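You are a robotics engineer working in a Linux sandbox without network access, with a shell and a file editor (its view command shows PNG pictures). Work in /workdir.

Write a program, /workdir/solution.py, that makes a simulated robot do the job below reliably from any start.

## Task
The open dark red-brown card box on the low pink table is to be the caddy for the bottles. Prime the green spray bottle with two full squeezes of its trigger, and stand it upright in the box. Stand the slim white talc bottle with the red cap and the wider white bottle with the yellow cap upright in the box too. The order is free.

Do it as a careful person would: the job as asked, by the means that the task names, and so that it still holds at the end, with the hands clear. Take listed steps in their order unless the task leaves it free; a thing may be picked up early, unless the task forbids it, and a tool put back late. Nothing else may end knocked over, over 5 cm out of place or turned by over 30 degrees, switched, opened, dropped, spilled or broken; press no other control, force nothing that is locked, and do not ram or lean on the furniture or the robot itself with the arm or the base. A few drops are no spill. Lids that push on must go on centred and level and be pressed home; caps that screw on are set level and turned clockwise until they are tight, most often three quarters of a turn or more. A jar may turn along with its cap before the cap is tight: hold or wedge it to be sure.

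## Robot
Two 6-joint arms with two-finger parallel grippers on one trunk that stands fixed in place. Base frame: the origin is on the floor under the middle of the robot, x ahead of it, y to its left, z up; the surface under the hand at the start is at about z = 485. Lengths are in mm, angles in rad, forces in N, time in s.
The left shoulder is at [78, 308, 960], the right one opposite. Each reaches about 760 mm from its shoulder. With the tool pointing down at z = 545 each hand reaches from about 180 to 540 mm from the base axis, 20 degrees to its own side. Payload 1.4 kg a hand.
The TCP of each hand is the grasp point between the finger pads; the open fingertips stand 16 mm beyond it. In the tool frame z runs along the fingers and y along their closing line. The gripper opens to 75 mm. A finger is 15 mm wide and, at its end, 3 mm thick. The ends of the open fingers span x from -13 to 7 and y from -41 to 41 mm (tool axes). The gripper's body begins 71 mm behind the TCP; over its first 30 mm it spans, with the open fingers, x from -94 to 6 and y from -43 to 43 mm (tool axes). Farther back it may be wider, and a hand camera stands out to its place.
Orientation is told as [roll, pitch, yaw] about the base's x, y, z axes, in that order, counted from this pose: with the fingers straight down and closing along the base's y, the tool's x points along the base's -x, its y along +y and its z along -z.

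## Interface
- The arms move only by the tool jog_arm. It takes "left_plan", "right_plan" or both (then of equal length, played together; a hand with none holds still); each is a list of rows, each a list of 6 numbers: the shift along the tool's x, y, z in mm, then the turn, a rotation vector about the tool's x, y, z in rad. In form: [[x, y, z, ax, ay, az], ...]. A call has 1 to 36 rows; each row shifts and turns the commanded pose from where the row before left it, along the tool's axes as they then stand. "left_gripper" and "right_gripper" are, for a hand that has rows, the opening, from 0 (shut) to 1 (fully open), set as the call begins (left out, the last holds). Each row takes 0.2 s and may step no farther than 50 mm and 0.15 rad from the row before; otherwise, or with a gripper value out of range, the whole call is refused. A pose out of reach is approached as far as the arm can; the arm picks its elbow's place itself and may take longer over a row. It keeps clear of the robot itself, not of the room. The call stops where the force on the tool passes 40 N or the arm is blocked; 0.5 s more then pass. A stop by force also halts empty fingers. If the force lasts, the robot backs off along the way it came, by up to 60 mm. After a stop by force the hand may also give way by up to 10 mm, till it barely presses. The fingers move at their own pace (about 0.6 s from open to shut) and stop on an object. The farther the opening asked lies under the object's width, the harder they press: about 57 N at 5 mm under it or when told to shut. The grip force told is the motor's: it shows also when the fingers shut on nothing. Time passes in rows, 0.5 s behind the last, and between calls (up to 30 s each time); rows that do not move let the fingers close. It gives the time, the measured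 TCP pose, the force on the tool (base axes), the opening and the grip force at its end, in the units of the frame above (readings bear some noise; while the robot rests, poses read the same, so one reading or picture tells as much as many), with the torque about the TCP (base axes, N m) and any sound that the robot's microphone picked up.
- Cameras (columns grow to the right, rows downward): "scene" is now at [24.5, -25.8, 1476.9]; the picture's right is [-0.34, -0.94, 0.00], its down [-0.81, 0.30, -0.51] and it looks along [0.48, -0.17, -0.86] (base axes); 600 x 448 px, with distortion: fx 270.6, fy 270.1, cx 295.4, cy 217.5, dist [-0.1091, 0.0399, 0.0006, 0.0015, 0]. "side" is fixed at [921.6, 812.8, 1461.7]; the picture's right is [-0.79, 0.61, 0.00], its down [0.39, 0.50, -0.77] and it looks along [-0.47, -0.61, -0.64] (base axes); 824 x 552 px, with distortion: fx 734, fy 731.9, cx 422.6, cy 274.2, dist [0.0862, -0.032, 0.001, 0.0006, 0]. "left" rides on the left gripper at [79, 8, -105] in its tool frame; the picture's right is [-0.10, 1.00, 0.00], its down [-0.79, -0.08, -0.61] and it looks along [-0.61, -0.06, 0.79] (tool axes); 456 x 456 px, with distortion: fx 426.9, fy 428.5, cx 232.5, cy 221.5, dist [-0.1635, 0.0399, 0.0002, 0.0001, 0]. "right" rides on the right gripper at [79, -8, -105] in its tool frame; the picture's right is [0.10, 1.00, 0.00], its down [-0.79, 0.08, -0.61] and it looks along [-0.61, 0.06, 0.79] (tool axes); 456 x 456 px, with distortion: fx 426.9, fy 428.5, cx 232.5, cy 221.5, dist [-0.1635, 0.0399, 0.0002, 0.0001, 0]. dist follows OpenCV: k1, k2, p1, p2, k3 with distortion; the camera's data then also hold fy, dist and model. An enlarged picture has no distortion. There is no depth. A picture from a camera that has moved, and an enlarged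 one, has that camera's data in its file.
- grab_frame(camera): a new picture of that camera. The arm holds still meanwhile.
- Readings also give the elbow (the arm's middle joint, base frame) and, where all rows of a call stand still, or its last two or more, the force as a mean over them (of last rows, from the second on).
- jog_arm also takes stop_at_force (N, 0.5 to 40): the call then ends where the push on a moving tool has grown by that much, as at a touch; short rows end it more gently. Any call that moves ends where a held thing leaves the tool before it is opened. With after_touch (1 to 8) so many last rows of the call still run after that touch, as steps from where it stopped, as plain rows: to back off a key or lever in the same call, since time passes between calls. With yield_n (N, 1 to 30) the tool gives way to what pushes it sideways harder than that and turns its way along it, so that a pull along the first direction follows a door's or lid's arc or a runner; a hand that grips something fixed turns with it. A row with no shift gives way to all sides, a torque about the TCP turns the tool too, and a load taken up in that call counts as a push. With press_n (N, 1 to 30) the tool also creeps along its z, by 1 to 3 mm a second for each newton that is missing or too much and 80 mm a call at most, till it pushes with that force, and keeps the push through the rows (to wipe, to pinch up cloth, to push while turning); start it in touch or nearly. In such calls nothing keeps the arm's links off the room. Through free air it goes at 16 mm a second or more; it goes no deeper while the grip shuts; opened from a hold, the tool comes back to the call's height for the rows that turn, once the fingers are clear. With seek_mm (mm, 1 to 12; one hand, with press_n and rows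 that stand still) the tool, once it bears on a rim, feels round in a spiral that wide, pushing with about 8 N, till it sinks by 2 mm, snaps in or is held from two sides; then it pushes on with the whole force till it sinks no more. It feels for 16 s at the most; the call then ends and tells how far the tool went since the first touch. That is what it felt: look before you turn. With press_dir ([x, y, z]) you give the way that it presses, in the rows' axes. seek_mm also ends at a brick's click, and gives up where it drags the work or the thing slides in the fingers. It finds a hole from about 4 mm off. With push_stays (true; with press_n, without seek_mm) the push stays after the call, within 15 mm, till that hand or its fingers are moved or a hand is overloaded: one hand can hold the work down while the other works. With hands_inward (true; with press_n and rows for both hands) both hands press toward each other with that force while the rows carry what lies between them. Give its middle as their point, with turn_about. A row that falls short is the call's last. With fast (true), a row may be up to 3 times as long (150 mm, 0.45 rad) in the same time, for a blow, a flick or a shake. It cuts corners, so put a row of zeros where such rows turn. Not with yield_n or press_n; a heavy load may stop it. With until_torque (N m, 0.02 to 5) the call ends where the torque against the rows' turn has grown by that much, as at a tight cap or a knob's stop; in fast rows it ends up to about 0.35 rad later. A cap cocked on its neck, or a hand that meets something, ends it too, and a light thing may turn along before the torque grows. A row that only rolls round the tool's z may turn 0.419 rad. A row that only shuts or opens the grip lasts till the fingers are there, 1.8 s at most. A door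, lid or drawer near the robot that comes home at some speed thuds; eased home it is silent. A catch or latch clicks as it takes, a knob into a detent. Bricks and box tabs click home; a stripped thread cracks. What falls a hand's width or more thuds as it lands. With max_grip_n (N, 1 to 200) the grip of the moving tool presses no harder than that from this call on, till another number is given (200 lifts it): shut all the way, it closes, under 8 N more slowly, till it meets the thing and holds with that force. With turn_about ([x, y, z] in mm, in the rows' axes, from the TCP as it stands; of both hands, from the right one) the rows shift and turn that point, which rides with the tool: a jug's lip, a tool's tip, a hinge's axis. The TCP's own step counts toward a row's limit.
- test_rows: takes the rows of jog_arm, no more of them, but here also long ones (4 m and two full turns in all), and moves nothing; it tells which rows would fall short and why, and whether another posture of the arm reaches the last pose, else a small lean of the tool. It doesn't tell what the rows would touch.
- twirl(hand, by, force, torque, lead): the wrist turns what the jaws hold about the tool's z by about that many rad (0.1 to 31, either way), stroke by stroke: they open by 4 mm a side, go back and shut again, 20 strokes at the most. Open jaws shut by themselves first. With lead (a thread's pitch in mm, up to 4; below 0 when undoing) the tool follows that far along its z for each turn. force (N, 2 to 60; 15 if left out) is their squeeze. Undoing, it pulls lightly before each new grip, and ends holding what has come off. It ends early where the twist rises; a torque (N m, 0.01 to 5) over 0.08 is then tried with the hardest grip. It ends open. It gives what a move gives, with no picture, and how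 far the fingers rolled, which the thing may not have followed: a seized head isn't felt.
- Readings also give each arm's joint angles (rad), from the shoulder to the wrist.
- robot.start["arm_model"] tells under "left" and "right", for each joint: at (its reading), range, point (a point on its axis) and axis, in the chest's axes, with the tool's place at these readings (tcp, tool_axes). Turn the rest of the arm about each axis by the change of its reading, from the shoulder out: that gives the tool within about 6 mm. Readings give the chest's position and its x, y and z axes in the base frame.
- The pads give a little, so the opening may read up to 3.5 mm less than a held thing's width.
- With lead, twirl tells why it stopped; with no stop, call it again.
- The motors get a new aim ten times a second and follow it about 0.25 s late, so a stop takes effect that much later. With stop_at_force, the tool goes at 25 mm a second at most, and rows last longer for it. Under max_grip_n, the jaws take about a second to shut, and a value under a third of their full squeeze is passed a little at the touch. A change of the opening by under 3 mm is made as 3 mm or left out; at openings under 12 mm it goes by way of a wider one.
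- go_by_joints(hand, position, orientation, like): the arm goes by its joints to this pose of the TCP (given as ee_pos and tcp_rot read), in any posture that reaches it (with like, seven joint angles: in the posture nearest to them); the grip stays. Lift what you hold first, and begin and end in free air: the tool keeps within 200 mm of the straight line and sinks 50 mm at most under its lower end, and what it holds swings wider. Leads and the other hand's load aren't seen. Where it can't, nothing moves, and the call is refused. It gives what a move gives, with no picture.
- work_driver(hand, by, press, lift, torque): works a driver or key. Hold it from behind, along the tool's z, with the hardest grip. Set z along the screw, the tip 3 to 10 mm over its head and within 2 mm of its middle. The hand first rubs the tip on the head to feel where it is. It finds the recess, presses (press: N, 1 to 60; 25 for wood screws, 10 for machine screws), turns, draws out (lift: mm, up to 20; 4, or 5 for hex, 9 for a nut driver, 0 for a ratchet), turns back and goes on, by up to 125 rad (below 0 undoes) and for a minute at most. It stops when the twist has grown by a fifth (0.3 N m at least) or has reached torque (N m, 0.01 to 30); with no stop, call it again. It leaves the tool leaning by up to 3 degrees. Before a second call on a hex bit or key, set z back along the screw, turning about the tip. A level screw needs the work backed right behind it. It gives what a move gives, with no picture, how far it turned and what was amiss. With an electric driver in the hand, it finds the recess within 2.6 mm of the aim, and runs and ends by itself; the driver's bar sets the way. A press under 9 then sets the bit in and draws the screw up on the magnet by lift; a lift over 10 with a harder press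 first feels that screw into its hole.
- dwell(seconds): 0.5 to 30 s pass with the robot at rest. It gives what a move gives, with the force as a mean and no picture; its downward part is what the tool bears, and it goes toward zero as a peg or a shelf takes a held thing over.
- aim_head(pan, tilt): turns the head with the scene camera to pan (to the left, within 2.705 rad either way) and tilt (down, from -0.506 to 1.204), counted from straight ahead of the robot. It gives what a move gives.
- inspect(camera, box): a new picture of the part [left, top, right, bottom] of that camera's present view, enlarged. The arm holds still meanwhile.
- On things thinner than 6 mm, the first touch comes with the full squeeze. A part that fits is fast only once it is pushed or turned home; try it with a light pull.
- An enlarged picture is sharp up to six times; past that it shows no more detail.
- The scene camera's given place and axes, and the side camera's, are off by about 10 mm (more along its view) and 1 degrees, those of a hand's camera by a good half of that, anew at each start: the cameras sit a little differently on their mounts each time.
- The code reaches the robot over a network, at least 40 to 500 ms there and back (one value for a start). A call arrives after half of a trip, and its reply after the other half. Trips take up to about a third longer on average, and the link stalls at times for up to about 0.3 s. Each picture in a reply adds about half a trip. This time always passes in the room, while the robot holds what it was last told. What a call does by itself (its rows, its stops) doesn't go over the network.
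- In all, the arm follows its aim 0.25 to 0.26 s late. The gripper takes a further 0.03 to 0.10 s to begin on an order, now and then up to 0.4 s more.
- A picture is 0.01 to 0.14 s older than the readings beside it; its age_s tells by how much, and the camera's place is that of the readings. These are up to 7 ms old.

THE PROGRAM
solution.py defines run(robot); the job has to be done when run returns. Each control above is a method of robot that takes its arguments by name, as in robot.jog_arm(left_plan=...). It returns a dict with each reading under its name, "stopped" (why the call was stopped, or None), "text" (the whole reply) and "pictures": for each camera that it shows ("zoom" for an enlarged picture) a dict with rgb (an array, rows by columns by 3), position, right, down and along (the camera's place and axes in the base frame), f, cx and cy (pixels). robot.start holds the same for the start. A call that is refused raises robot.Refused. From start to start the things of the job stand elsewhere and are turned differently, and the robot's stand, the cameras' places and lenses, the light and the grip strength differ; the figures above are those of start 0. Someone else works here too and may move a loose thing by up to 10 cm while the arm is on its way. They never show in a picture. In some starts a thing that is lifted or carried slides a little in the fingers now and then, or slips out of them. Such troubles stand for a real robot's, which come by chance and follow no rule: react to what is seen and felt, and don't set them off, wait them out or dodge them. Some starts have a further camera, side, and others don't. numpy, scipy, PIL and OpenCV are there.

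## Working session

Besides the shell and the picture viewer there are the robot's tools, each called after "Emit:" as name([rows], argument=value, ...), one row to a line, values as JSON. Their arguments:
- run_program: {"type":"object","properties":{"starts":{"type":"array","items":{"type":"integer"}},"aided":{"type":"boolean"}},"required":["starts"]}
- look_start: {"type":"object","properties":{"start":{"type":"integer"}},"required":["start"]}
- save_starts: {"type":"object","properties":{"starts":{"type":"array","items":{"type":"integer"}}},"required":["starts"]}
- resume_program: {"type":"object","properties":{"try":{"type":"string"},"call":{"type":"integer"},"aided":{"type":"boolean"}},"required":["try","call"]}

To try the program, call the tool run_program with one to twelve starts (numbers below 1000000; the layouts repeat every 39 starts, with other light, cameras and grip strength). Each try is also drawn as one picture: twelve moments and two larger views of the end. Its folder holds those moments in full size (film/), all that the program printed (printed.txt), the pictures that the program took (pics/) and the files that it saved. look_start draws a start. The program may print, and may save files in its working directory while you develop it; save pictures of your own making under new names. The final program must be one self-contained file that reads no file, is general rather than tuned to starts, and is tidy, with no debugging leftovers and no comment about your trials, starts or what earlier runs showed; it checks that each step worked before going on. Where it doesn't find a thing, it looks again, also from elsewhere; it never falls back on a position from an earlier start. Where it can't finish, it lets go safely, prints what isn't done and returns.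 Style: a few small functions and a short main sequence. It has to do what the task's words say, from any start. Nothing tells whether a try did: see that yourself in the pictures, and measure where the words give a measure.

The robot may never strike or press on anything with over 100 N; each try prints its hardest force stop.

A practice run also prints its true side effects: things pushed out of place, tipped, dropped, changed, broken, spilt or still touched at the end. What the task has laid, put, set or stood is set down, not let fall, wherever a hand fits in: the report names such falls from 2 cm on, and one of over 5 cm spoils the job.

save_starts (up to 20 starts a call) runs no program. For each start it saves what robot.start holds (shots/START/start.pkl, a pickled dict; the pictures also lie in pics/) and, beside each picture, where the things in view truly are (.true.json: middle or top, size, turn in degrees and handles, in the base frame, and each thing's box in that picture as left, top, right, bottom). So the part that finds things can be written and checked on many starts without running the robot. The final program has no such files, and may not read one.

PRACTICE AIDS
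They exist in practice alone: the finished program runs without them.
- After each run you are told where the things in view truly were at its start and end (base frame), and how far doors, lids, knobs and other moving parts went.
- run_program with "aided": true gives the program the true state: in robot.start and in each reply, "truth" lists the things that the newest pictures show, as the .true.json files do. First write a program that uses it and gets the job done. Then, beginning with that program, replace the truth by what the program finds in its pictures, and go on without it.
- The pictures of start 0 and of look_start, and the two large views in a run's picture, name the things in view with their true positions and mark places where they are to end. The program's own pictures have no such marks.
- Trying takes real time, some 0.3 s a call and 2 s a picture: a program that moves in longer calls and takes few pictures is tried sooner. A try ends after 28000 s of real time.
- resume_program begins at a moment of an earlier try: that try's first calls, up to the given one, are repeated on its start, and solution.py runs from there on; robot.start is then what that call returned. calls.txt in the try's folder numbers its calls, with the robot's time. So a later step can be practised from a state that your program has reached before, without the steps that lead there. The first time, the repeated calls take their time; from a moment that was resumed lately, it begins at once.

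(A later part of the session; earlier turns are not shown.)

View /workdir/pics/z.png

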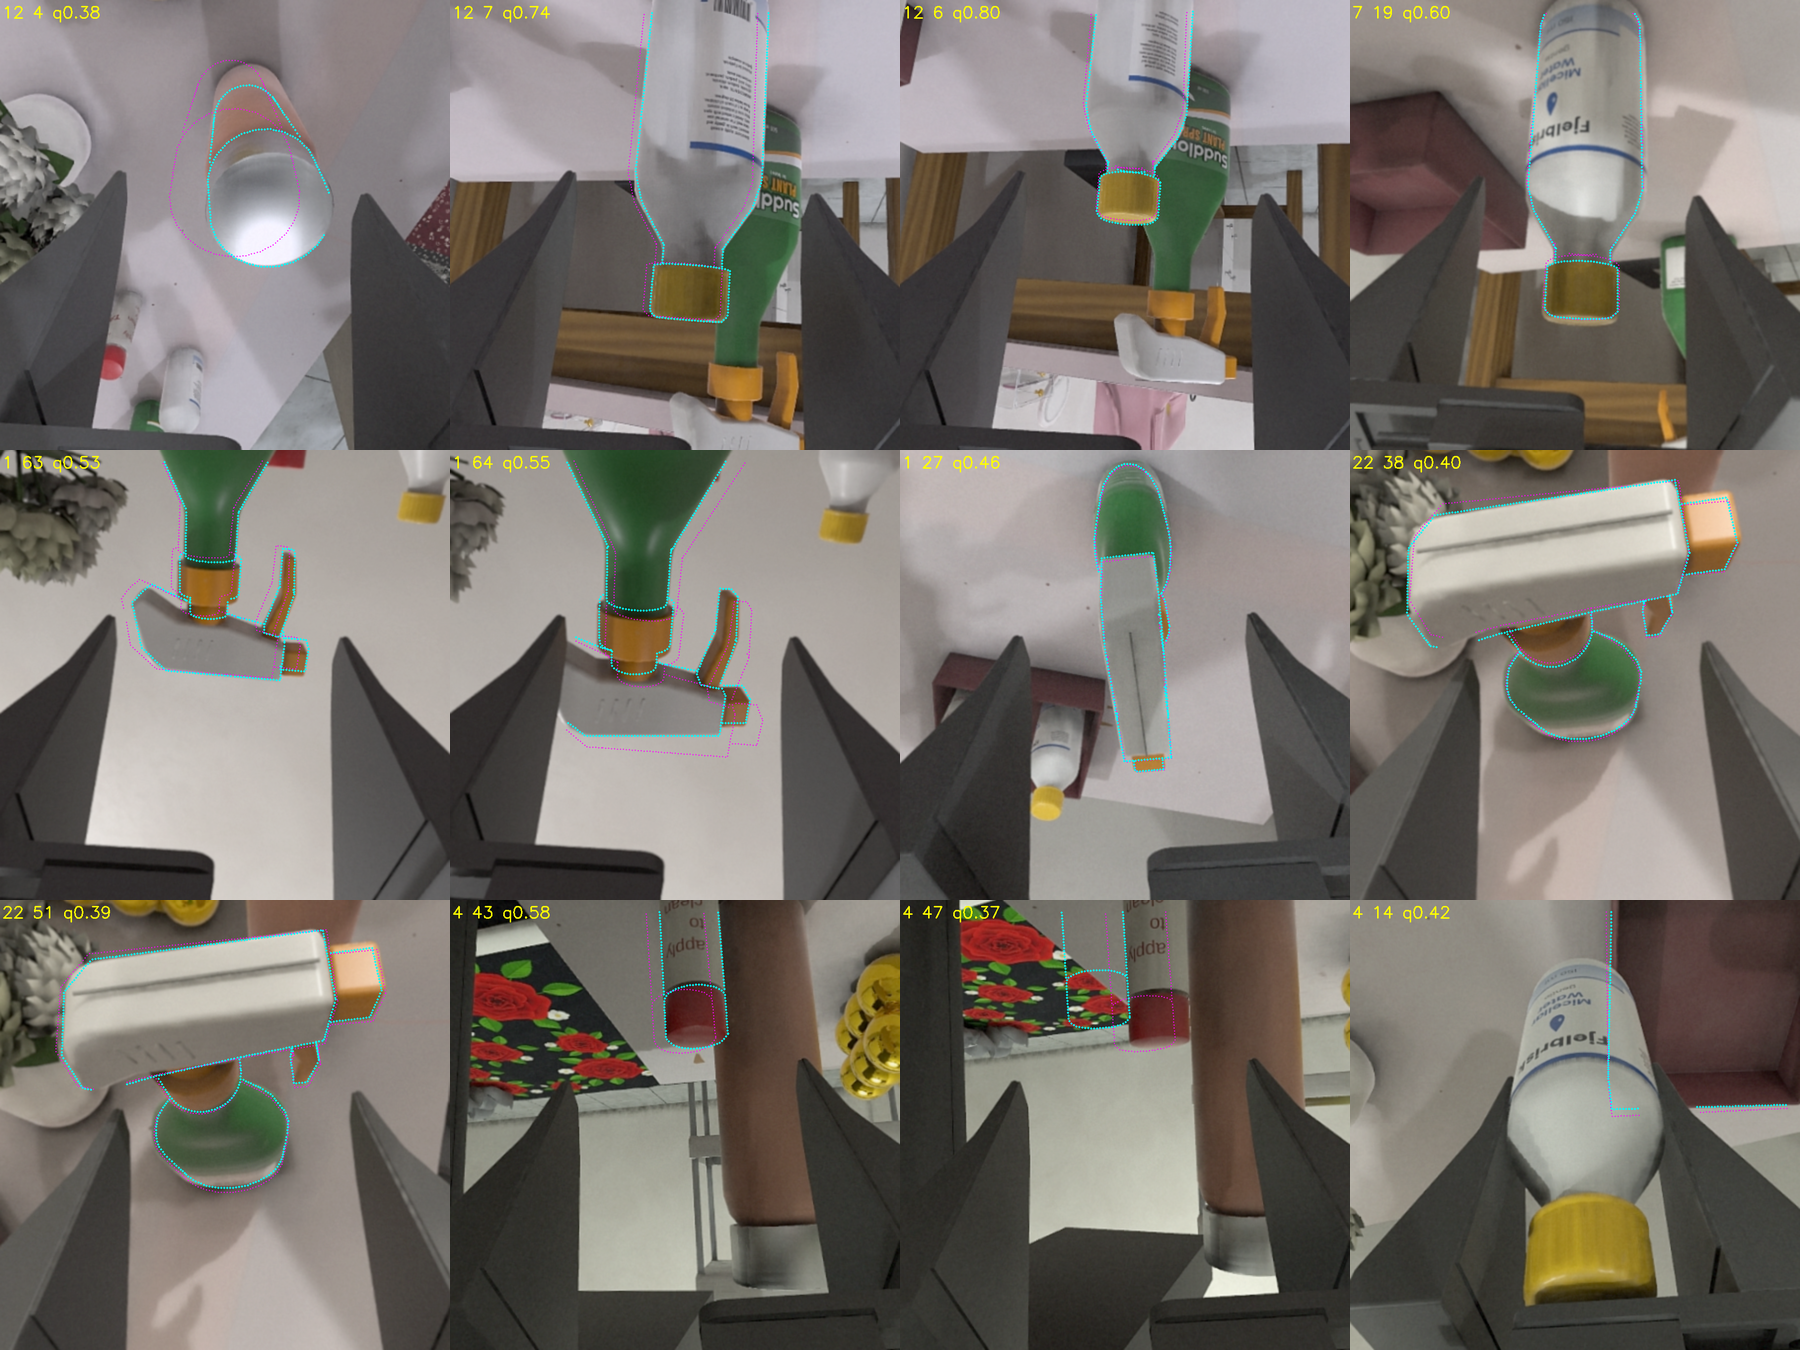

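```bash
cd /workdir && ls && cat build.sh && wc -l src/* && cat src/kin.py src/cam.py
```

```text
build.sh
dump.py
exp1.py
exp2.py
geo.py
mont.py
old
pics
runs
shots
solution.py
src
start0
t_col.py
t_det.py
t_err.py
t_f.py
t_f2.py
t_fin.py
t_fit.py
t_m.py
t_map.py
t_plan.py
t_room.py
t_room2.py
t_x.py
vv.py
#!/bin/bash
cd /workdir; cat src/kin.py src/cam.py src/vis.py src/hand.py src/plan.py src/job.py > solution.py
[ "$1" = final ] || cat src/debug.py >> solution.py
python -c "import ast;ast.parse(open('solution.py').read())" && wc -l solution.py
   60 src/cam.py
   90 src/debug.py
   13 src/exp.py
  122 src/hand.py
  206 src/job.py
  116 src/kin.py
  203 src/plan.py
  272 src/vis.py
 1082 total
"""Prime the spray bottle and stand it, the talc bottle and the wide bottle upright in the card box.

The head camera maps the table. Each hand's own camera then guides that hand and teaches it how far its readings
are off. Grasps, places and paths are chosen among many candidates by their room and the joints' range.
Lengths are in mm, angles in rad; poses are 4 x 4 matrices, a thing's with its origin in the middle of its foot.
"""
from collections import namedtuple

import cv2
import numpy as np
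from numpy.linalg import inv, norm
from scipy.optimize import least_squares
from scipy.spatial import ConvexHull
from scipy.spatial.transform import Rotation

TABLE = 485.0
UP = np.array([0.0, 0.0, 1.0])
TOOL_DOWN = np.diag([-1.0, 1.0, -1.0])


class Trouble(Exception):
    """A step didn't work out, and the table has to be looked at again."""


def require(condition, complaint):
    if not condition:
        raise Trouble(complaint)


# ---------------------------------------------------------------- poses and the arms' geometry

BASE = {"left": np.array([60.0, 300.0, 960.0]), "right": np.array([60.0, -300.0, 960.0])}
SHOULDER, UPPER, FORE, CRANK, WRIST = 20.0, 264.0, 252.2, 0.2402, 74.0
WRIST_TO_TCP = np.array([44.5, 0.0, 166.0])
LOW = np.array([-2.5, -1.5, 0.5, -1.5, -1.5, -2.02])
HIGH = np.array([2.5, 2.0, 3.0, 1.5, 1.5, 2.02])


def turn(vector):
    vector = np.asarray(vector, float)
    return Rotation.from_rotvec(vector.reshape(-1, 3)).as_matrix().reshape(vector.shape + (3,))


def about(axis, angle):
    return turn(np.multiply.outer(angle, np.eye(3)["xyz".index(axis)]))


def pose(position=(0, 0, 0), rotation=np.eye(3)):
    position, rotation = np.asarray(position, float), np.asarray(rotation, float)
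    T = np.zeros(np.broadcast_shapes(position.shape[:-1], rotation.shape[:-2]) + (4, 4))
    T[..., :3, :3], T[..., :3, 3], T[..., 3, 3] = rotation, position, 1
    return T


def apply(T, points):
    return points @ np.swapaxes(T[..., :3, :3], -1, -2) + T[..., None, :3, 3]


def dot(a, b):
    return (a * b).sum(-1)


def grid(*axes):
    return [values.ravel() for values in np.meshgrid(*axes, indexing="ij")]


def step_between(A, B):
    D = inv(A) @ B
    return np.concatenate([D[..., :3, 3], Rotation.from_matrix(D[..., :3, :3]).as_rotvec()], -1)


def apart(A, B):
    """How far two poses differ, a turn counting as what it does at a hand's length."""
    step = step_between(A, B)
    return max(norm(step[:3]), 100 * norm(step[3:]))


def tool_axes(heading, tilt):
    """Fingers closing level and leaning from straight down toward the heading."""
    return about("z", heading) @ about("y", -tilt) @ TOOL_DOWN


def arm_joints(side, q):
    """Where the elbow and the two wrist joints are."""
    point, points = BASE[side] + about("z", q[..., 0]) @ [SHOULDER, 0, 0], []
    for length, angle in ((UPPER, q[..., 1]), (FORE, q[..., 1:3].sum(-1) - CRANK), (WRIST, q[..., 1:4].sum(-1))):
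        point = point + length * np.stack([np.sin(angle) * np.cos(q[..., 0]), np.sin(angle) * np.sin(q[..., 0]),
                                           np.cos(angle)], -1)
        points.append(point)
    return points


def forward(side, q):
    R = about("z", q[..., 0]) @ about("y", q[..., 1:4].sum(-1)) @ about("x", -q[..., 4]) @ about("z", q[..., 5])
    return pose(arm_joints(side, q)[-1] + R @ WRIST_TO_TCP, R)


def inverse(side, T):
    """The joint angles for tool poses; the elbow comes out straight where they are out of reach."""
    x, z = T[..., :3, 0], T[..., :3, 2]
    w = T[..., :3, 3] - T[..., :3, :3] @ WRIST_TO_TCP - BASE[side]
    swing = np.arctan2(w[..., 1], w[..., 0])
    out = np.stack([np.cos(swing), np.sin(swing), 0 * swing], -1)
    pitch = np.arctan2(dot(z, out), z[..., 2]) % (2 * np.pi)
    r = dot(w, out) - SHOULDER - WRIST * np.sin(pitch)
    h = w[..., 2] - WRIST * np.cos(pitch)
    bend = np.arccos(np.clip((r * r + h * h - UPPER ** 2 - FORE ** 2) / (2 * UPPER * FORE), -1, 1))
    lift = np.arctan2(r, h) - np.arctan2(FORE * np.sin(bend), UPPER + FORE * np.cos(bend))
    unrolled = out * np.cos(pitch)[..., None] - UP * np.sin(pitch)[..., None]
    roll = np.arctan2(dot(x, np.cross(z, unrolled)), dot(x, unrolled))
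    yaw = np.arcsin(np.clip(dot(z, np.cross(UP, out)), -1, 1))
    return np.stack([swing, lift, bend + CRANK, pitch - lift - bend - CRANK, yaw, roll], -1)


def read_pose(reply, side):
    return pose(reply[side + "_ee_pos"], Rotation.from_euler("xyz", reply[side + "_tcp_rot"]).as_matrix() @ TOOL_DOWN)


# ---------------------------------------------------------------- pictures

class View:
    """A picture without distortion, with its camera's pose and its colours measured against the table's."""

    def __init__(self, picture):
        self.K = np.array([[picture["f"], 0, picture["cx"]], [0, picture.get("fy", picture["f"]), picture["cy"]], [0, 0, 1]])
        self.rgb = np.ascontiguousarray(picture["rgb"])
        if "dist" in picture:
            self.rgb = cv2.undistort(self.rgb, self.K, np.asarray(picture["dist"], float))
        axes = np.array([picture["right"], picture["down"], picture["along"]]).T
        self.pose = pose(picture["position"], Rotation.from_matrix(axes).as_matrix())
        image = cv2.GaussianBlur(self.rgb.astype(np.float32), (0, 0), 1.0) + 2
        r, g, b = np.moveaxis(image * 150 / table_colour(image), -1, 0)
        red, blue = np.log(r / g), np.log(b / g)
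        tones = np.log(cv2.GaussianBlur(self.rgb.astype(np.float32), (0, 0), 0.8) + 15)
        self.grey, self.tones = g, tones @ np.float32([[0.3, 1.2, 0], [0.5, -1.2, -1], [0.2, 0, 1]])
        self.hidden = np.pad(np.zeros(np.array(g.shape) - 10, np.uint8), 5, constant_values=1)
        self.masks = {name: mask.astype(np.uint8) for name, mask in {
            "red": (red > 0.5) & (r - g > 48) & (blue > -0.25),
            "yellow": (red > -0.2) & (red < 0.26) & (blue < -0.55) & (g > 50),
            "orange": (red > 0.24) & (red < 1.0) & (blue < -0.6) & (r > 85),
            "green": (red < -0.35) & (blue < -0.15) & (g > 15),
            "maroon": (red + blue > 0.17) & (blue > -0.1) & (r - g < 48) & (g < 100),
            "salmon": (red > 0.18) & (red < 0.6) & (blue < -0.06) & (blue > -0.45) & (r > 55),
            "leaf": (red + blue < -0.08) & (red > -0.45) & (red < 0.02) & (blue > -0.6),
            "white": (np.abs(red) < 0.2) & (np.abs(blue) < 0.25) & (g > 35),
            "pale": (np.abs(red) < 0.15) & (np.abs(blue) < 0.15) & (g > 65),
        }.items()}

    def project(self, points):
        local = (points - self.pose[:3, 3]) @ self.pose[:3, :3]
        return local[..., :2] / np.maximum(local[..., 2:], 15) * self.K.diagonal()[:2] + self.K[:2, 2]

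    def ray(self, pixel):
        return self.pose[:3, :3] @ np.linalg.solve(self.K, [pixel[0], pixel[1], 1])

    def at_height(self, pixel, z):
        ray = self.ray(pixel)
        return self.pose[:3, 3] + ray * (z - self.pose[2, 3]) / min(ray[2], -1e-3)

    def depth(self, point):
        return dot(point - self.pose[:3, 3], self.pose[:3, 2])


def table_colour(image):
    """The pinkest of the picture's bright, nearly grey colours."""
    pixels = image[::4, ::4].reshape(-1, 3)
    red, blue = np.log(pixels[:, ::2] / pixels[:, 1:2]).T
    pale = (pixels[:, 1] > 0.6 * np.percentile(pixels[:, 1], 90)) & (np.abs(red) < 0.3) & (np.abs(blue) < 0.25)
    if pale.sum() < 100:
        return np.array([155.0, 143.0, 143.0])
    pink = (red + blue)[pale]
    return np.median(pixels[pale][pink >= np.percentile(pink, 65)], 0)


def grow(mask, radius):
    return cv2.dilate(mask, cv2.getStructuringElement(cv2.MORPH_ELLIPSE, (2 * int(radius) + 1,) * 2))
```

```bash
cd /workdir && cat src/vis.py
```

```text
def rings(*levels):
    """Corner points of a round convex part, from (height, radius) or (height, half length, half width)."""
    a = np.linspace(0, 2 * np.pi, 24, endpoint=False)
    return np.vstack([np.c_[r[0] * np.cos(a), r[-1] * np.sin(a), z + 0 * a] for z, *r in levels])


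def slab(half_width, *outline):
    return np.array([[x, y, z] for x, z in outline for y in (-half_width, half_width)], float)


# Each thing as convex parts with their colours; the first part is the one by which it is spotted.
SHAPES = {
    "talc": [("red", rings((90, 15), (108.5, 15), (110, 13.5))), ("white", rings((0, 14), (2, 15), (90, 15)))],
    "wide": [("yellow", rings((118, 14), (134, 14), (136, 12))), ("white", rings((110, 11), (118, 11))),
             ("white", rings((0, 22), (3, 24), (84, 24), (94, 21), (110, 11)))],
    "box": [("maroon", slab(82.5, (-75, 0), (75, 0), (75, 50), (-75, 50)))],
    "flask": [("salmon", rings((0, 33), (190, 33))), ("white", rings((190, 33), (202, 31), (234, 30.5)))],
    "spray": [("green", rings((0, 37, 23), (4, 40.5, 26), (78, 40.5, 26), (95, 36, 24), (138, 13.3, 13.3))),
              ("green", rings((138, 13.3), (161, 13.3))),
              ("orange", rings((161, 16.3), (180, 16.3))), ("orange", rings((180, 10.5), (192, 10.5))),
              ("orange", slab(6, (-41, 201), (-32, 199), (-38.5, 175), (-46, 176))),
              ("orange", slab(6, (-46, 176), (-38.5, 175), (-38, 155), (-43.5, 155))),
              ("orange", slab(7, (-57.5, 206), (-43.5, 206), (-43.5, 220), (-57.5, 220))),
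              ("white", slab(11, (-43.5, 202), (-17, 197), (-17, 225), (-43.5, 225))),
              ("white", slab(11, (-17, 197), (15, 189), (15, 225), (-17, 225))),
              ("white", slab(11, (15, 189), (35, 181), (40.5, 186), (36, 212), (22, 225), (15, 225)))],
}
TITLES = {"talc": "talc bottle", "wide": "wide bottle", "spray": "spray bottle", "box": "box"}
LYING_HEIGHT = {"talc": 15, "wide": 24, "spray": 26}
ROUND = ("talc", "wide", "flask")
LEAST_MATCH = 0.3
FINGER = np.array([[-26, 37.5, -10], [-15.5, 37.5, 3], [-4.3, 37.5, 14], [5.5, 37.5, 14.5], [5.5, 39, 15],
                   [5.5, 40.4, 15], [5.5, 42.8, 1], [5.5, 45.2, -11], [5.5, 49, -20]])

Fit = namedtuple("Fit", "pose move spread match")


def centre_of(T, name):
    return apply(T, np.vstack([part for _, part in SHAPES[name]])).mean(0)


def upright(T):
    return T[2, 2] > 0.97


def outline(view, corners):
    """Those corners of a convex part that lie on its outline, in their order."""
    return corners[cv2.convexHull(view.project(corners).astype(np.float32), returnPoints=False)[:, 0]]


def fill(image, view, corners, value=1):
    return cv2.fillConvexPoly(image, view.project(outline(view, corners)).round().astype(np.int32), int(value))


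def paint(view, name, T):
    """For each pixel, the number of the thing's colour that should show there."""
    labels = np.zeros_like(view.hidden)
    for colour, part in sorted(SHAPES[name], key=lambda entry: -norm(apply(T, entry[1]).mean(0) - view.pose[:3, 3])):
        fill(labels, view, apply(T, part), 1 + list(view.masks).index(colour))
    return labels


def sample(image, pixels):
    pixels = pixels.astype(np.float32)
    return cv2.remap(image, pixels[..., 0], pixels[..., 1], cv2.INTER_LINEAR, borderMode=cv2.BORDER_REPLICATE)


def rim(view, name, T):
    """Points on the visible outlines of the thing's colours, with their normals in the picture and their colours."""
    points, normals, colours = [], [], []
    for colour, part in SHAPES[name]:
        corners = outline(view, apply(T, part))
        sides = np.roll(view.project(corners), -1, 0) - view.project(corners)
        ends = np.r_[0, norm(sides, axis=1).cumsum()]
        side, share = np.divmod(np.interp(np.arange(0, ends[-1], 3), ends, np.arange(len(ends))), 1)
        side = side.astype(int) % len(sides)
        points.append(corners[side] + share[:, None] * (np.roll(corners, -1, 0) - corners)[side])
        normals.append(sides[side, ::-1] * [1, -1] / (norm(sides[side], axis=1, keepdims=True) + 1e-9))
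        colours += [list(view.masks).index(colour)] * len(side)
    points, normals, colours = np.vstack(points), np.vstack(normals), np.array(colours)
    pixels, labels = view.project(points), paint(view, name, T)
    inner, outer = ((pixels + way * normals).round().astype(int).clip(0, np.array(labels.shape[::-1]) - 1).T[::-1] for way in (-2, 2))
    shown = (labels[tuple(inner)] == colours + 1) & (labels[tuple(outer)] != colours + 1) & (view.hidden[tuple(outer)] == 0)
    return points[shown], normals[shown], colours[shown]


def edges(view, pixels, normals, colours, steps):
    """For each rim point and each step along its normal, how much it looks like the edge of that colour."""
    def across(image, way, aside=0):
        return sample(image, (pixels + aside * normals[:, ::-1] * [1, -1])[:, None] + (steps + way)[:, None] * normals[:, None])

    change = norm(sum(across(view.tones, 1.2, aside) - across(view.tones, -1.2, aside) for aside in (-2, 0, 2)), axis=2) / 3
    peak = change >= np.maximum(np.roll(change, 1, 1), np.roll(change, -1, 1))
    inside, outside = np.zeros((2,) + change.shape)
    for index, (colour, mask) in enumerate(view.masks.items()):
        if (own := colours == index).any():
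            inside[own] = np.maximum(across(mask, -2), across(mask, -3.5))[own]
            outside[own] = across(mask, 3)[own] * (colour != "white")
    return peak * change ** 2 / (change ** 2 + 0.06 ** 2) * (0.15 + 0.85 * inside) * (1 - 0.6 * outside)


def align(view, name, T, reach):
    """The shift across the view, by reach at most, at which the thing's colours match best."""
    depth = max(view.depth(centre_of(T, name)), 50)
    pad = int(np.clip(reach * view.K[0, 0] / depth / 2, 1, 110))
    score, labels = np.zeros((2 * pad + 1,) * 2, np.float32), paint(view, name, T)[::2, ::2]
    for index, (colour, mask) in enumerate(view.masks.items()):
        inside = (labels == index + 1).astype(np.uint8)
        if colour != "white" and inside.any():
            x, y, width, height = cv2.boundingRect(grow(inside, 3))
            template = (2.0 * inside - grow(inside, 3))[y:y + height, x:x + width] / np.sqrt(inside.sum() + 10)
            window = np.pad(mask[::2, ::2], pad)[y:y + height + 2 * pad, x:x + width + 2 * pad]
            score += cv2.matchTemplate(window.astype(np.float32), template.astype(np.float32), cv2.TM_CCORR)
    away = np.linspace(-1, 1, 2 * pad + 1) ** 2
    where = cv2.minMaxLoc((score + 0.01) * (1 - 0.15 * (away + away[:, None])))[3]
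    return view.pose[:3, :2] @ (2.0 * (np.array(where) - pad)) * depth / view.K[0, 0]


def fit(view, name, T, spread, shift, rounds=((5, 4, 3), (3, 2, 1.5), (1.5, 1.2, 1.2))):
    """Move the thing until its outline lies on edges of the picture; spread is the covariance of that move.

    Gives the pose, the move (shift and turn about the thing's centre), its covariance and how well it all matches.
    """
    centre, move = centre_of(T, name), np.r_[shift, 0, 0, 0]
    grain = max(1, 0.6 * view.K[0, 0] / max(view.depth(centre), 50))

    def moved():
        return pose(centre + move[:3], turn(move[3:])) @ pose(-centre) @ T

    for tolerances in grain * np.array(rounds):
        points, normals, colours = rim(view, name, moved())
        if len(points) < 12:
            return Fit(T, move, spread, 0.0)
        pixels, steps, first = view.project(points), np.arange(-4, 4, 0.2) * tolerances[0], move
        evidence = edges(view, pixels, normals, colours, steps)
        white = colours == list(view.masks).index("white")
        share = np.where(white, 1 / (white.sum() + 20), 1 / ((~white).sum() + 20))
        share /= share.sum()
        nudges = [axis for axis in np.eye(3)] + [np.cross(axis, points - centre - move[:3]) for axis in np.eye(3)]
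        J = np.stack([dot(view.project(points + 1e-3 * nudge) - pixels, normals) / 1e-3 for nudge in nudges], 1)
        for tolerance in np.repeat(tolerances, 2):
            offsets = steps - (J @ (move - first))[:, None]
            votes = evidence * np.exp(-0.5 * (offsets / tolerance) ** 2)
            weights = min(len(points) / 3, 30) * share / (votes.sum(1) + 0.2) / grain ** 2
            information = J.T @ (J * (weights * votes.sum(1))[:, None]) + inv(spread)
            move = move + np.linalg.solve(information, J.T @ (weights * dot(votes, offsets)) - np.linalg.solve(spread, move))
    return Fit(moved(), move, inv(information), share @ votes.max(1))


def track(view, name, T, spread):
    """The fit of a thing that is expected at T, begun there and where its colours are, whichever is better."""
    shifts = np.zeros(3), align(view, name, T, 4 * np.sqrt(spread[:3, :3].diagonal().max()))
    return max((fit(view, name, T, spread, shift) for shift in shifts),
               key=lambda found: found.match - found.move @ inv(spread) @ found.move / 200)


def in_work_area(point):
    return 40 < point[0] < 800 and abs(point[1]) < 540


def stances(name):
    """Ways in which the thing can stand, lean or lie on the table, with its foot at the origin."""
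    yaws = np.radians(np.arange(0, 360, 15))
    poses = list(pose(TABLE * UP, about("z", yaws[:1 if name in ROUND else 12 if name == "box" else None])))
    for lean in np.radians([] if name not in LYING_HEIGHT else [90, 70, 45] if name in ROUND else [90, -90, 70, -70]):
        poses += list(pose((TABLE + LYING_HEIGHT[name] * abs(np.sin(lean))) * UP, about("z", yaws) @ about("x", lean)))
    return poses


def detect(view, name, choice):
    """The best fit of the thing in one of these stances anywhere in the view, as far off as its size says, or None."""
    colour, part = SHAPES[name][0]
    count, labels = cv2.connectedComponents(grow(view.masks[colour], 3))
    seeds = []
    for pixels in (np.argwhere((labels == label) & (view.masks[colour] > 0))[:, ::-1] for label in range(1, count)):
        for stance in choice if len(pixels) > 20 else ():
            middle = apply(stance, part).mean(0)
            T = pose(view.at_height(pixels.mean(0), middle[2]) - middle) @ stance
            area = cv2.contourArea(view.project(outline(view, apply(T, part))).astype(np.float32))
            if in_work_area(T[:3, 3]) and 0.12 * area < len(pixels) < 2 * area:
                ray, lean = (T[:3, 3] - view.pose[:3, 3]) * 0.02, 0.004 if upright(T) else 0.1
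                spread = np.diag([30, 30, 1, lean, lean, 0.2]) ** 2
                spread[:3, :3] += np.outer(ray, ray)
                shift = align(view, name, T, 30)
                seeds.append((fit(view, name, T, spread, shift, [(3,)]).match, T, spread, shift))
    fits = [fit(view, name, *seed[1:]) for seed in sorted(seeds, key=lambda seed: -seed[0])[:6]]
    return max((found for found in fits if on_table(view, name, found.pose)), key=lambda found: found.match, default=None)


def on_table(view, name, T):
    """Whether the table or the box shows round the thing."""
    inside = (paint(view, name, T) > 0).astype(np.uint8)
    border = grow(inside, 8) - inside
    return ((view.masks["pale"] | view.masks["maroon"]) * border).sum() > 0.3 * border.sum()


def locate(view, name):
    """The thing's pose on the table, or None."""
    if name == "posy":
        return detect_posy(view)
    found = detect(view, name, [T for T in stances(name) if upright(T)])
    if found is None or found.match < 0.6:
        fallen = detect(view, name, [T for T in stances(name) if not upright(T)])
        found = fallen if fallen and (found is None or fallen.match > found.match + 0.08) else found
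    if found is None or found.match < LEAST_MATCH:
        return None
    centre = centre_of(found.pose, name)
    return resting(pose(view.at_height(view.project(centre), centre[2] - lowest(found.pose, name) + TABLE) - centre) @ found.pose, name)


def lowest(T, name):
    return min(apply(T, part)[:, 2].min() for _, part in SHAPES[name])


def resting(T, name):
    """The pose set on the table, and plumb if it nearly is, about the thing's middle."""
    centre = centre_of(T, name)
    if upright(T):
        T = pose(centre, turn(np.cross(T[:3, 2], UP))) @ pose(-centre) @ T
    return pose((TABLE - lowest(T, name)) * UP) @ T


def detect_posy(view):
    """The pose of the densest patch of grey-green petals on the table, or None."""
    light = np.log(view.grey)
    busy = np.abs(light - cv2.GaussianBlur(light, (0, 0), 3)).clip(0, 0.25) * view.masks["leaf"]
    scale = view.K[0, 0] / (view.pose[2, 3] - TABLE - 165)
    density = cv2.GaussianBlur(busy, (0, 0), 35 * scale)
    for index in np.argsort(-density[::2, ::2], axis=None)[:3000]:
        row, column = 2 * np.array(np.unravel_index(index, density[::2, ::2].shape))
        if density[row, column] > 0.03 and in_work_area(view.at_height((column, row), TABLE + 165)):
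            patch = np.argwhere(cv2.GaussianBlur(busy, (0, 0), 7 * scale) > 0.45 * density[row, column])
            row, column = patch[norm(patch - [row, column], axis=1) < 105 * scale].mean(0)
            return pose(view.at_height((column, row), TABLE + 165) - 165 * UP)
    return None


def finger_edges(view):
    """For each open finger, how well its outline shows at each shift from where the view expects it."""
    def slopes(image):
        image = cv2.GaussianBlur(image.astype(np.float32), (0, 0), 1)
        return np.dstack([cv2.Sobel(image, -1, 1, 0), cv2.Sobel(image, -1, 0, 1)]).clip(-0.5, 0.5)

    maps = []
    for mirror in ([1, -1, 1], [1, 1, 1]):
        drawn = np.zeros(np.array(view.grey.shape) * 4, np.uint8)
        cv2.fillPoly(drawn, [(view.project(FINGER * mirror) * 4 + 1.5).round().astype(np.int32)], 255)
        drawn = cv2.resize(drawn, None, fx=0.25, fy=0.25, interpolation=cv2.INTER_AREA) / -255.0
        u, v = view.project(FINGER[4] * mirror).round().astype(int)
        template = slopes(drawn)[v - 8:v + 55, u - 45:u + 45]
        maps.append(cv2.matchTemplate(slopes(np.log(view.grey))[v - 58:v + 105, u - 95:u + 95], template, cv2.TM_CCORR))
    return np.array(maps)


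def mount_correction(view, maps):
    """The move of the hand camera, in the tool's frame, that puts both fingertips where the maps show them."""
    tips = FINGER[4] * np.array([[1, -1, 1], [1, 1, 1]])
    both = sum(grow(scores, 6) for scores in maps)
    maps = maps * grow((both == both.max()).astype(np.uint8), 7)
    weights = np.maximum(maps - 0.9 * maps.max((1, 2), keepdims=True), 0)
    shifts = np.einsum("fvu,avu->fa", weights, np.indices(both.shape)[::-1]) / weights.sum((1, 2))[:, None] - 50
    seen, origin = view.project(tips) + shifts, view.pose[:3, 3]

    def moved(x):
        return pose(origin + x[:3], turn(x[3:])) @ pose(-origin)

    def errors(x):
        return np.r_[(view.project(apply(inv(moved(x)), tips)) - seen).ravel(), x[:3] / 5, x[3:] / 0.008]

    return moved(least_squares(errors, np.zeros(6)).x)
```

```bash
cd /workdir && cat src/hand.py
```

```text
# ---------------------------------------------------------------- one hand

ERROR_SPREAD = np.diag([0.015, 0.015, 0.02, 0.045, 0.045, 0.045, 15, 15, 5]) ** 2
ERROR_DRIFT = np.diag([0.002, 0.003, 0.004, 0.008, 0.008, 0.008, 1.5, 1.5, 1.5]) ** 2
BRISK, SLOW = 40, 14


class Hand:
    """One arm with its gripper and camera. Its error is six joint offsets and a shift, learnt from the pictures."""

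    def __init__(self, robot, side):
        self.robot, self.side = robot, side
        self.reading, self.gap = read_pose(robot.start, side), robot.start[side + "_finger_gap"]
        self.error, self.doubt = np.zeros(9), ERROR_SPREAD
        self.camera = inv(self.reading) @ View(robot.start["pictures"][side]).pose
        self.finger_maps, self.mount = 0, np.eye(4)
        self.load = self.hold = None
        self.rest = pose([330, 1.4 * BASE[side][1], 920], TOOL_DOWN)

    def joints(self, T):
        return inverse(self.side, pose(-self.error[6:]) @ T) - self.error[:6]

    def tool(self, q, change=0):
        error = self.error + change
        return pose(error[6:]) @ forward(self.side, q + error[:6])

    @property
    def q(self):
        return inverse(self.side, self.reading)

    @property
    def pose(self):
        return self.tool(self.q)

    def jog(self, rows, **options):
        for first in range(0, len(rows), 36):
            reply = self.robot.jog_arm(**{self.side + "_plan": np.array(rows)[first:first + 36].tolist()}, **options)
            self.reading, self.gap = read_pose(reply, self.side), reply[self.side + "_finger_gap"]
            require(not reply["stopped"], f"the {self.side} arm was stopped: {reply['stopped']}")

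    def grip(self, gap, force=200, aside=0):
        """Set the fingers' gap, while the hand moves aside along their closing line."""
        rows = [[0, aside / 2, 0, 0, 0, 0]] * 2 + [[0] * 6] * (5 if gap == 0 else 2)
        self.jog(rows, max_grip_n=force, **{self.side + "_gripper": gap / 75})

    def line(self, A, B):
        """Joint angles along the straight way between two poses, as far as the joints go."""
        share = np.linspace(0, 1, 150)[:, None] * step_between(A, B)
        return self.joints(A @ pose(share[:, :3], turn(share[:, 3:]))).clip(LOW, HIGH)

    def sweep(self, first, last):
        """Joint angles on an easy arc between two postures, with a held bottle kept from swinging over."""
        path = np.linspace(first, last, 150)
        if self.load is None:
            return path
        poses = self.tool(path)
        axis = (poses @ self.hold)[:, :3, 2]
        poses[:, :3, :3] = turn(np.cross(axis, np.linspace(axis[0], axis[-1], 150))) @ poses[:, :3, :3]
        return self.joints(poses).clip(LOW, HIGH)

    def carried(self):
        """The balls that cover the held bottle, in the tool's frame."""
        return np.c_[apply(self.hold, BALLS[self.load][:, :3]), BALLS[self.load][:, 3]] if self.load else ()

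    def follow(self, path, pace):
        """Run along a path of joint angles, easing in and out, at up to pace mm a row."""
        poses = forward(self.side, np.vstack([self.q, path]))
        steps = step_between(poses[:-1], poses[1:])
        effort = np.r_[0, np.maximum(norm(steps[:, :3], axis=1), 330 * norm(steps[:, 3:], axis=1)).cumsum()] / pace
        eased = effort[-1] * (1 - np.cos(np.linspace(0, np.pi, int(1.6 * effort[-1]) + 2))) / 2
        poses = forward(self.side, np.stack([np.interp(eased, effort, q) for q in np.vstack([self.q, path]).T], 1))
        self.jog(step_between(poses[:-1], poses[1:]))

    def slide(self, goal, within=2.0, pace=SLOW):
        """Go straight to the goal, then make up for what the soft joints fall short of it."""
        goal = self.tool(self.joints(goal).clip(LOW, HIGH))
        for _ in range(4):
            if apart(self.pose, goal) < within:
                break
            self.follow(self.line(self.pose, goal), pace)

    def lower(self, goal):
        """Sink in steps toward the goal until the hand follows no more, and give how far above the goal that was."""
        short = 0.0
        for count in range(40):
            height = self.pose[2, 3] - goal[2, 3]
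            step = 12 if height > 24 else 4
            self.follow(self.line(self.pose, pose(UP * (height - step)) @ goal), SLOW)
            sunk = height - (self.pose[2, 3] - goal[2, 3])
            short = short + step - sunk if count and sunk < 0.6 * step else 0
            if short > 5 or height - sunk < -25:
                break
        return self.pose[2, 3] - goal[2, 3]

    def view(self):
        """A picture from the hand's camera, whose seat is checked against the open fingertips in it."""
        view = View(self.robot.grab_frame(camera=self.side)["pictures"][self.side])
        self.reading, view.pose = view.pose @ inv(self.camera), self.camera
        if self.gap > 73:
            self.finger_maps = self.finger_maps + finger_edges(view)
            self.mount = mount_correction(view, self.finger_maps)
        view.pose = self.pose @ self.mount @ self.camera
        return view

    def sight(self, name, T, astray):
        """Look for a thing that should stand near T. Learn the arm's error from it and give its pose, or None."""
        view, centre, before = self.view(), centre_of(T, name), self.pose
        carried = inv(before) @ pose(centre)
        effect = np.stack([step_between(self.tool(self.q, change) @ carried, pose(centre)) / 1e-4
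                           for change in 1e-4 * np.eye(9)], 1)
        doubt = self.doubt + ERROR_DRIFT
        lean = 0.003 if name == "box" else 0.02
        own = np.diag([astray, astray, 1.5, lean, lean, astray / 100 if name in YAW_SEEDS else 0.001]) ** 2
        spread = effect @ doubt @ effect.T + own
        T, move, left, quality = fit(view, name, T, spread, align(view, name, T, 90)[1])
        if quality < LEAST_MATCH[name] or move @ inv(spread) @ move > 30:
            return None
        gain = doubt @ effect.T @ inv(spread)
        self.error, self.doubt = self.error + gain @ move, doubt - gain @ (spread - left) @ gain.T
        return resting(self.pose @ inv(before) @ T, name)
```

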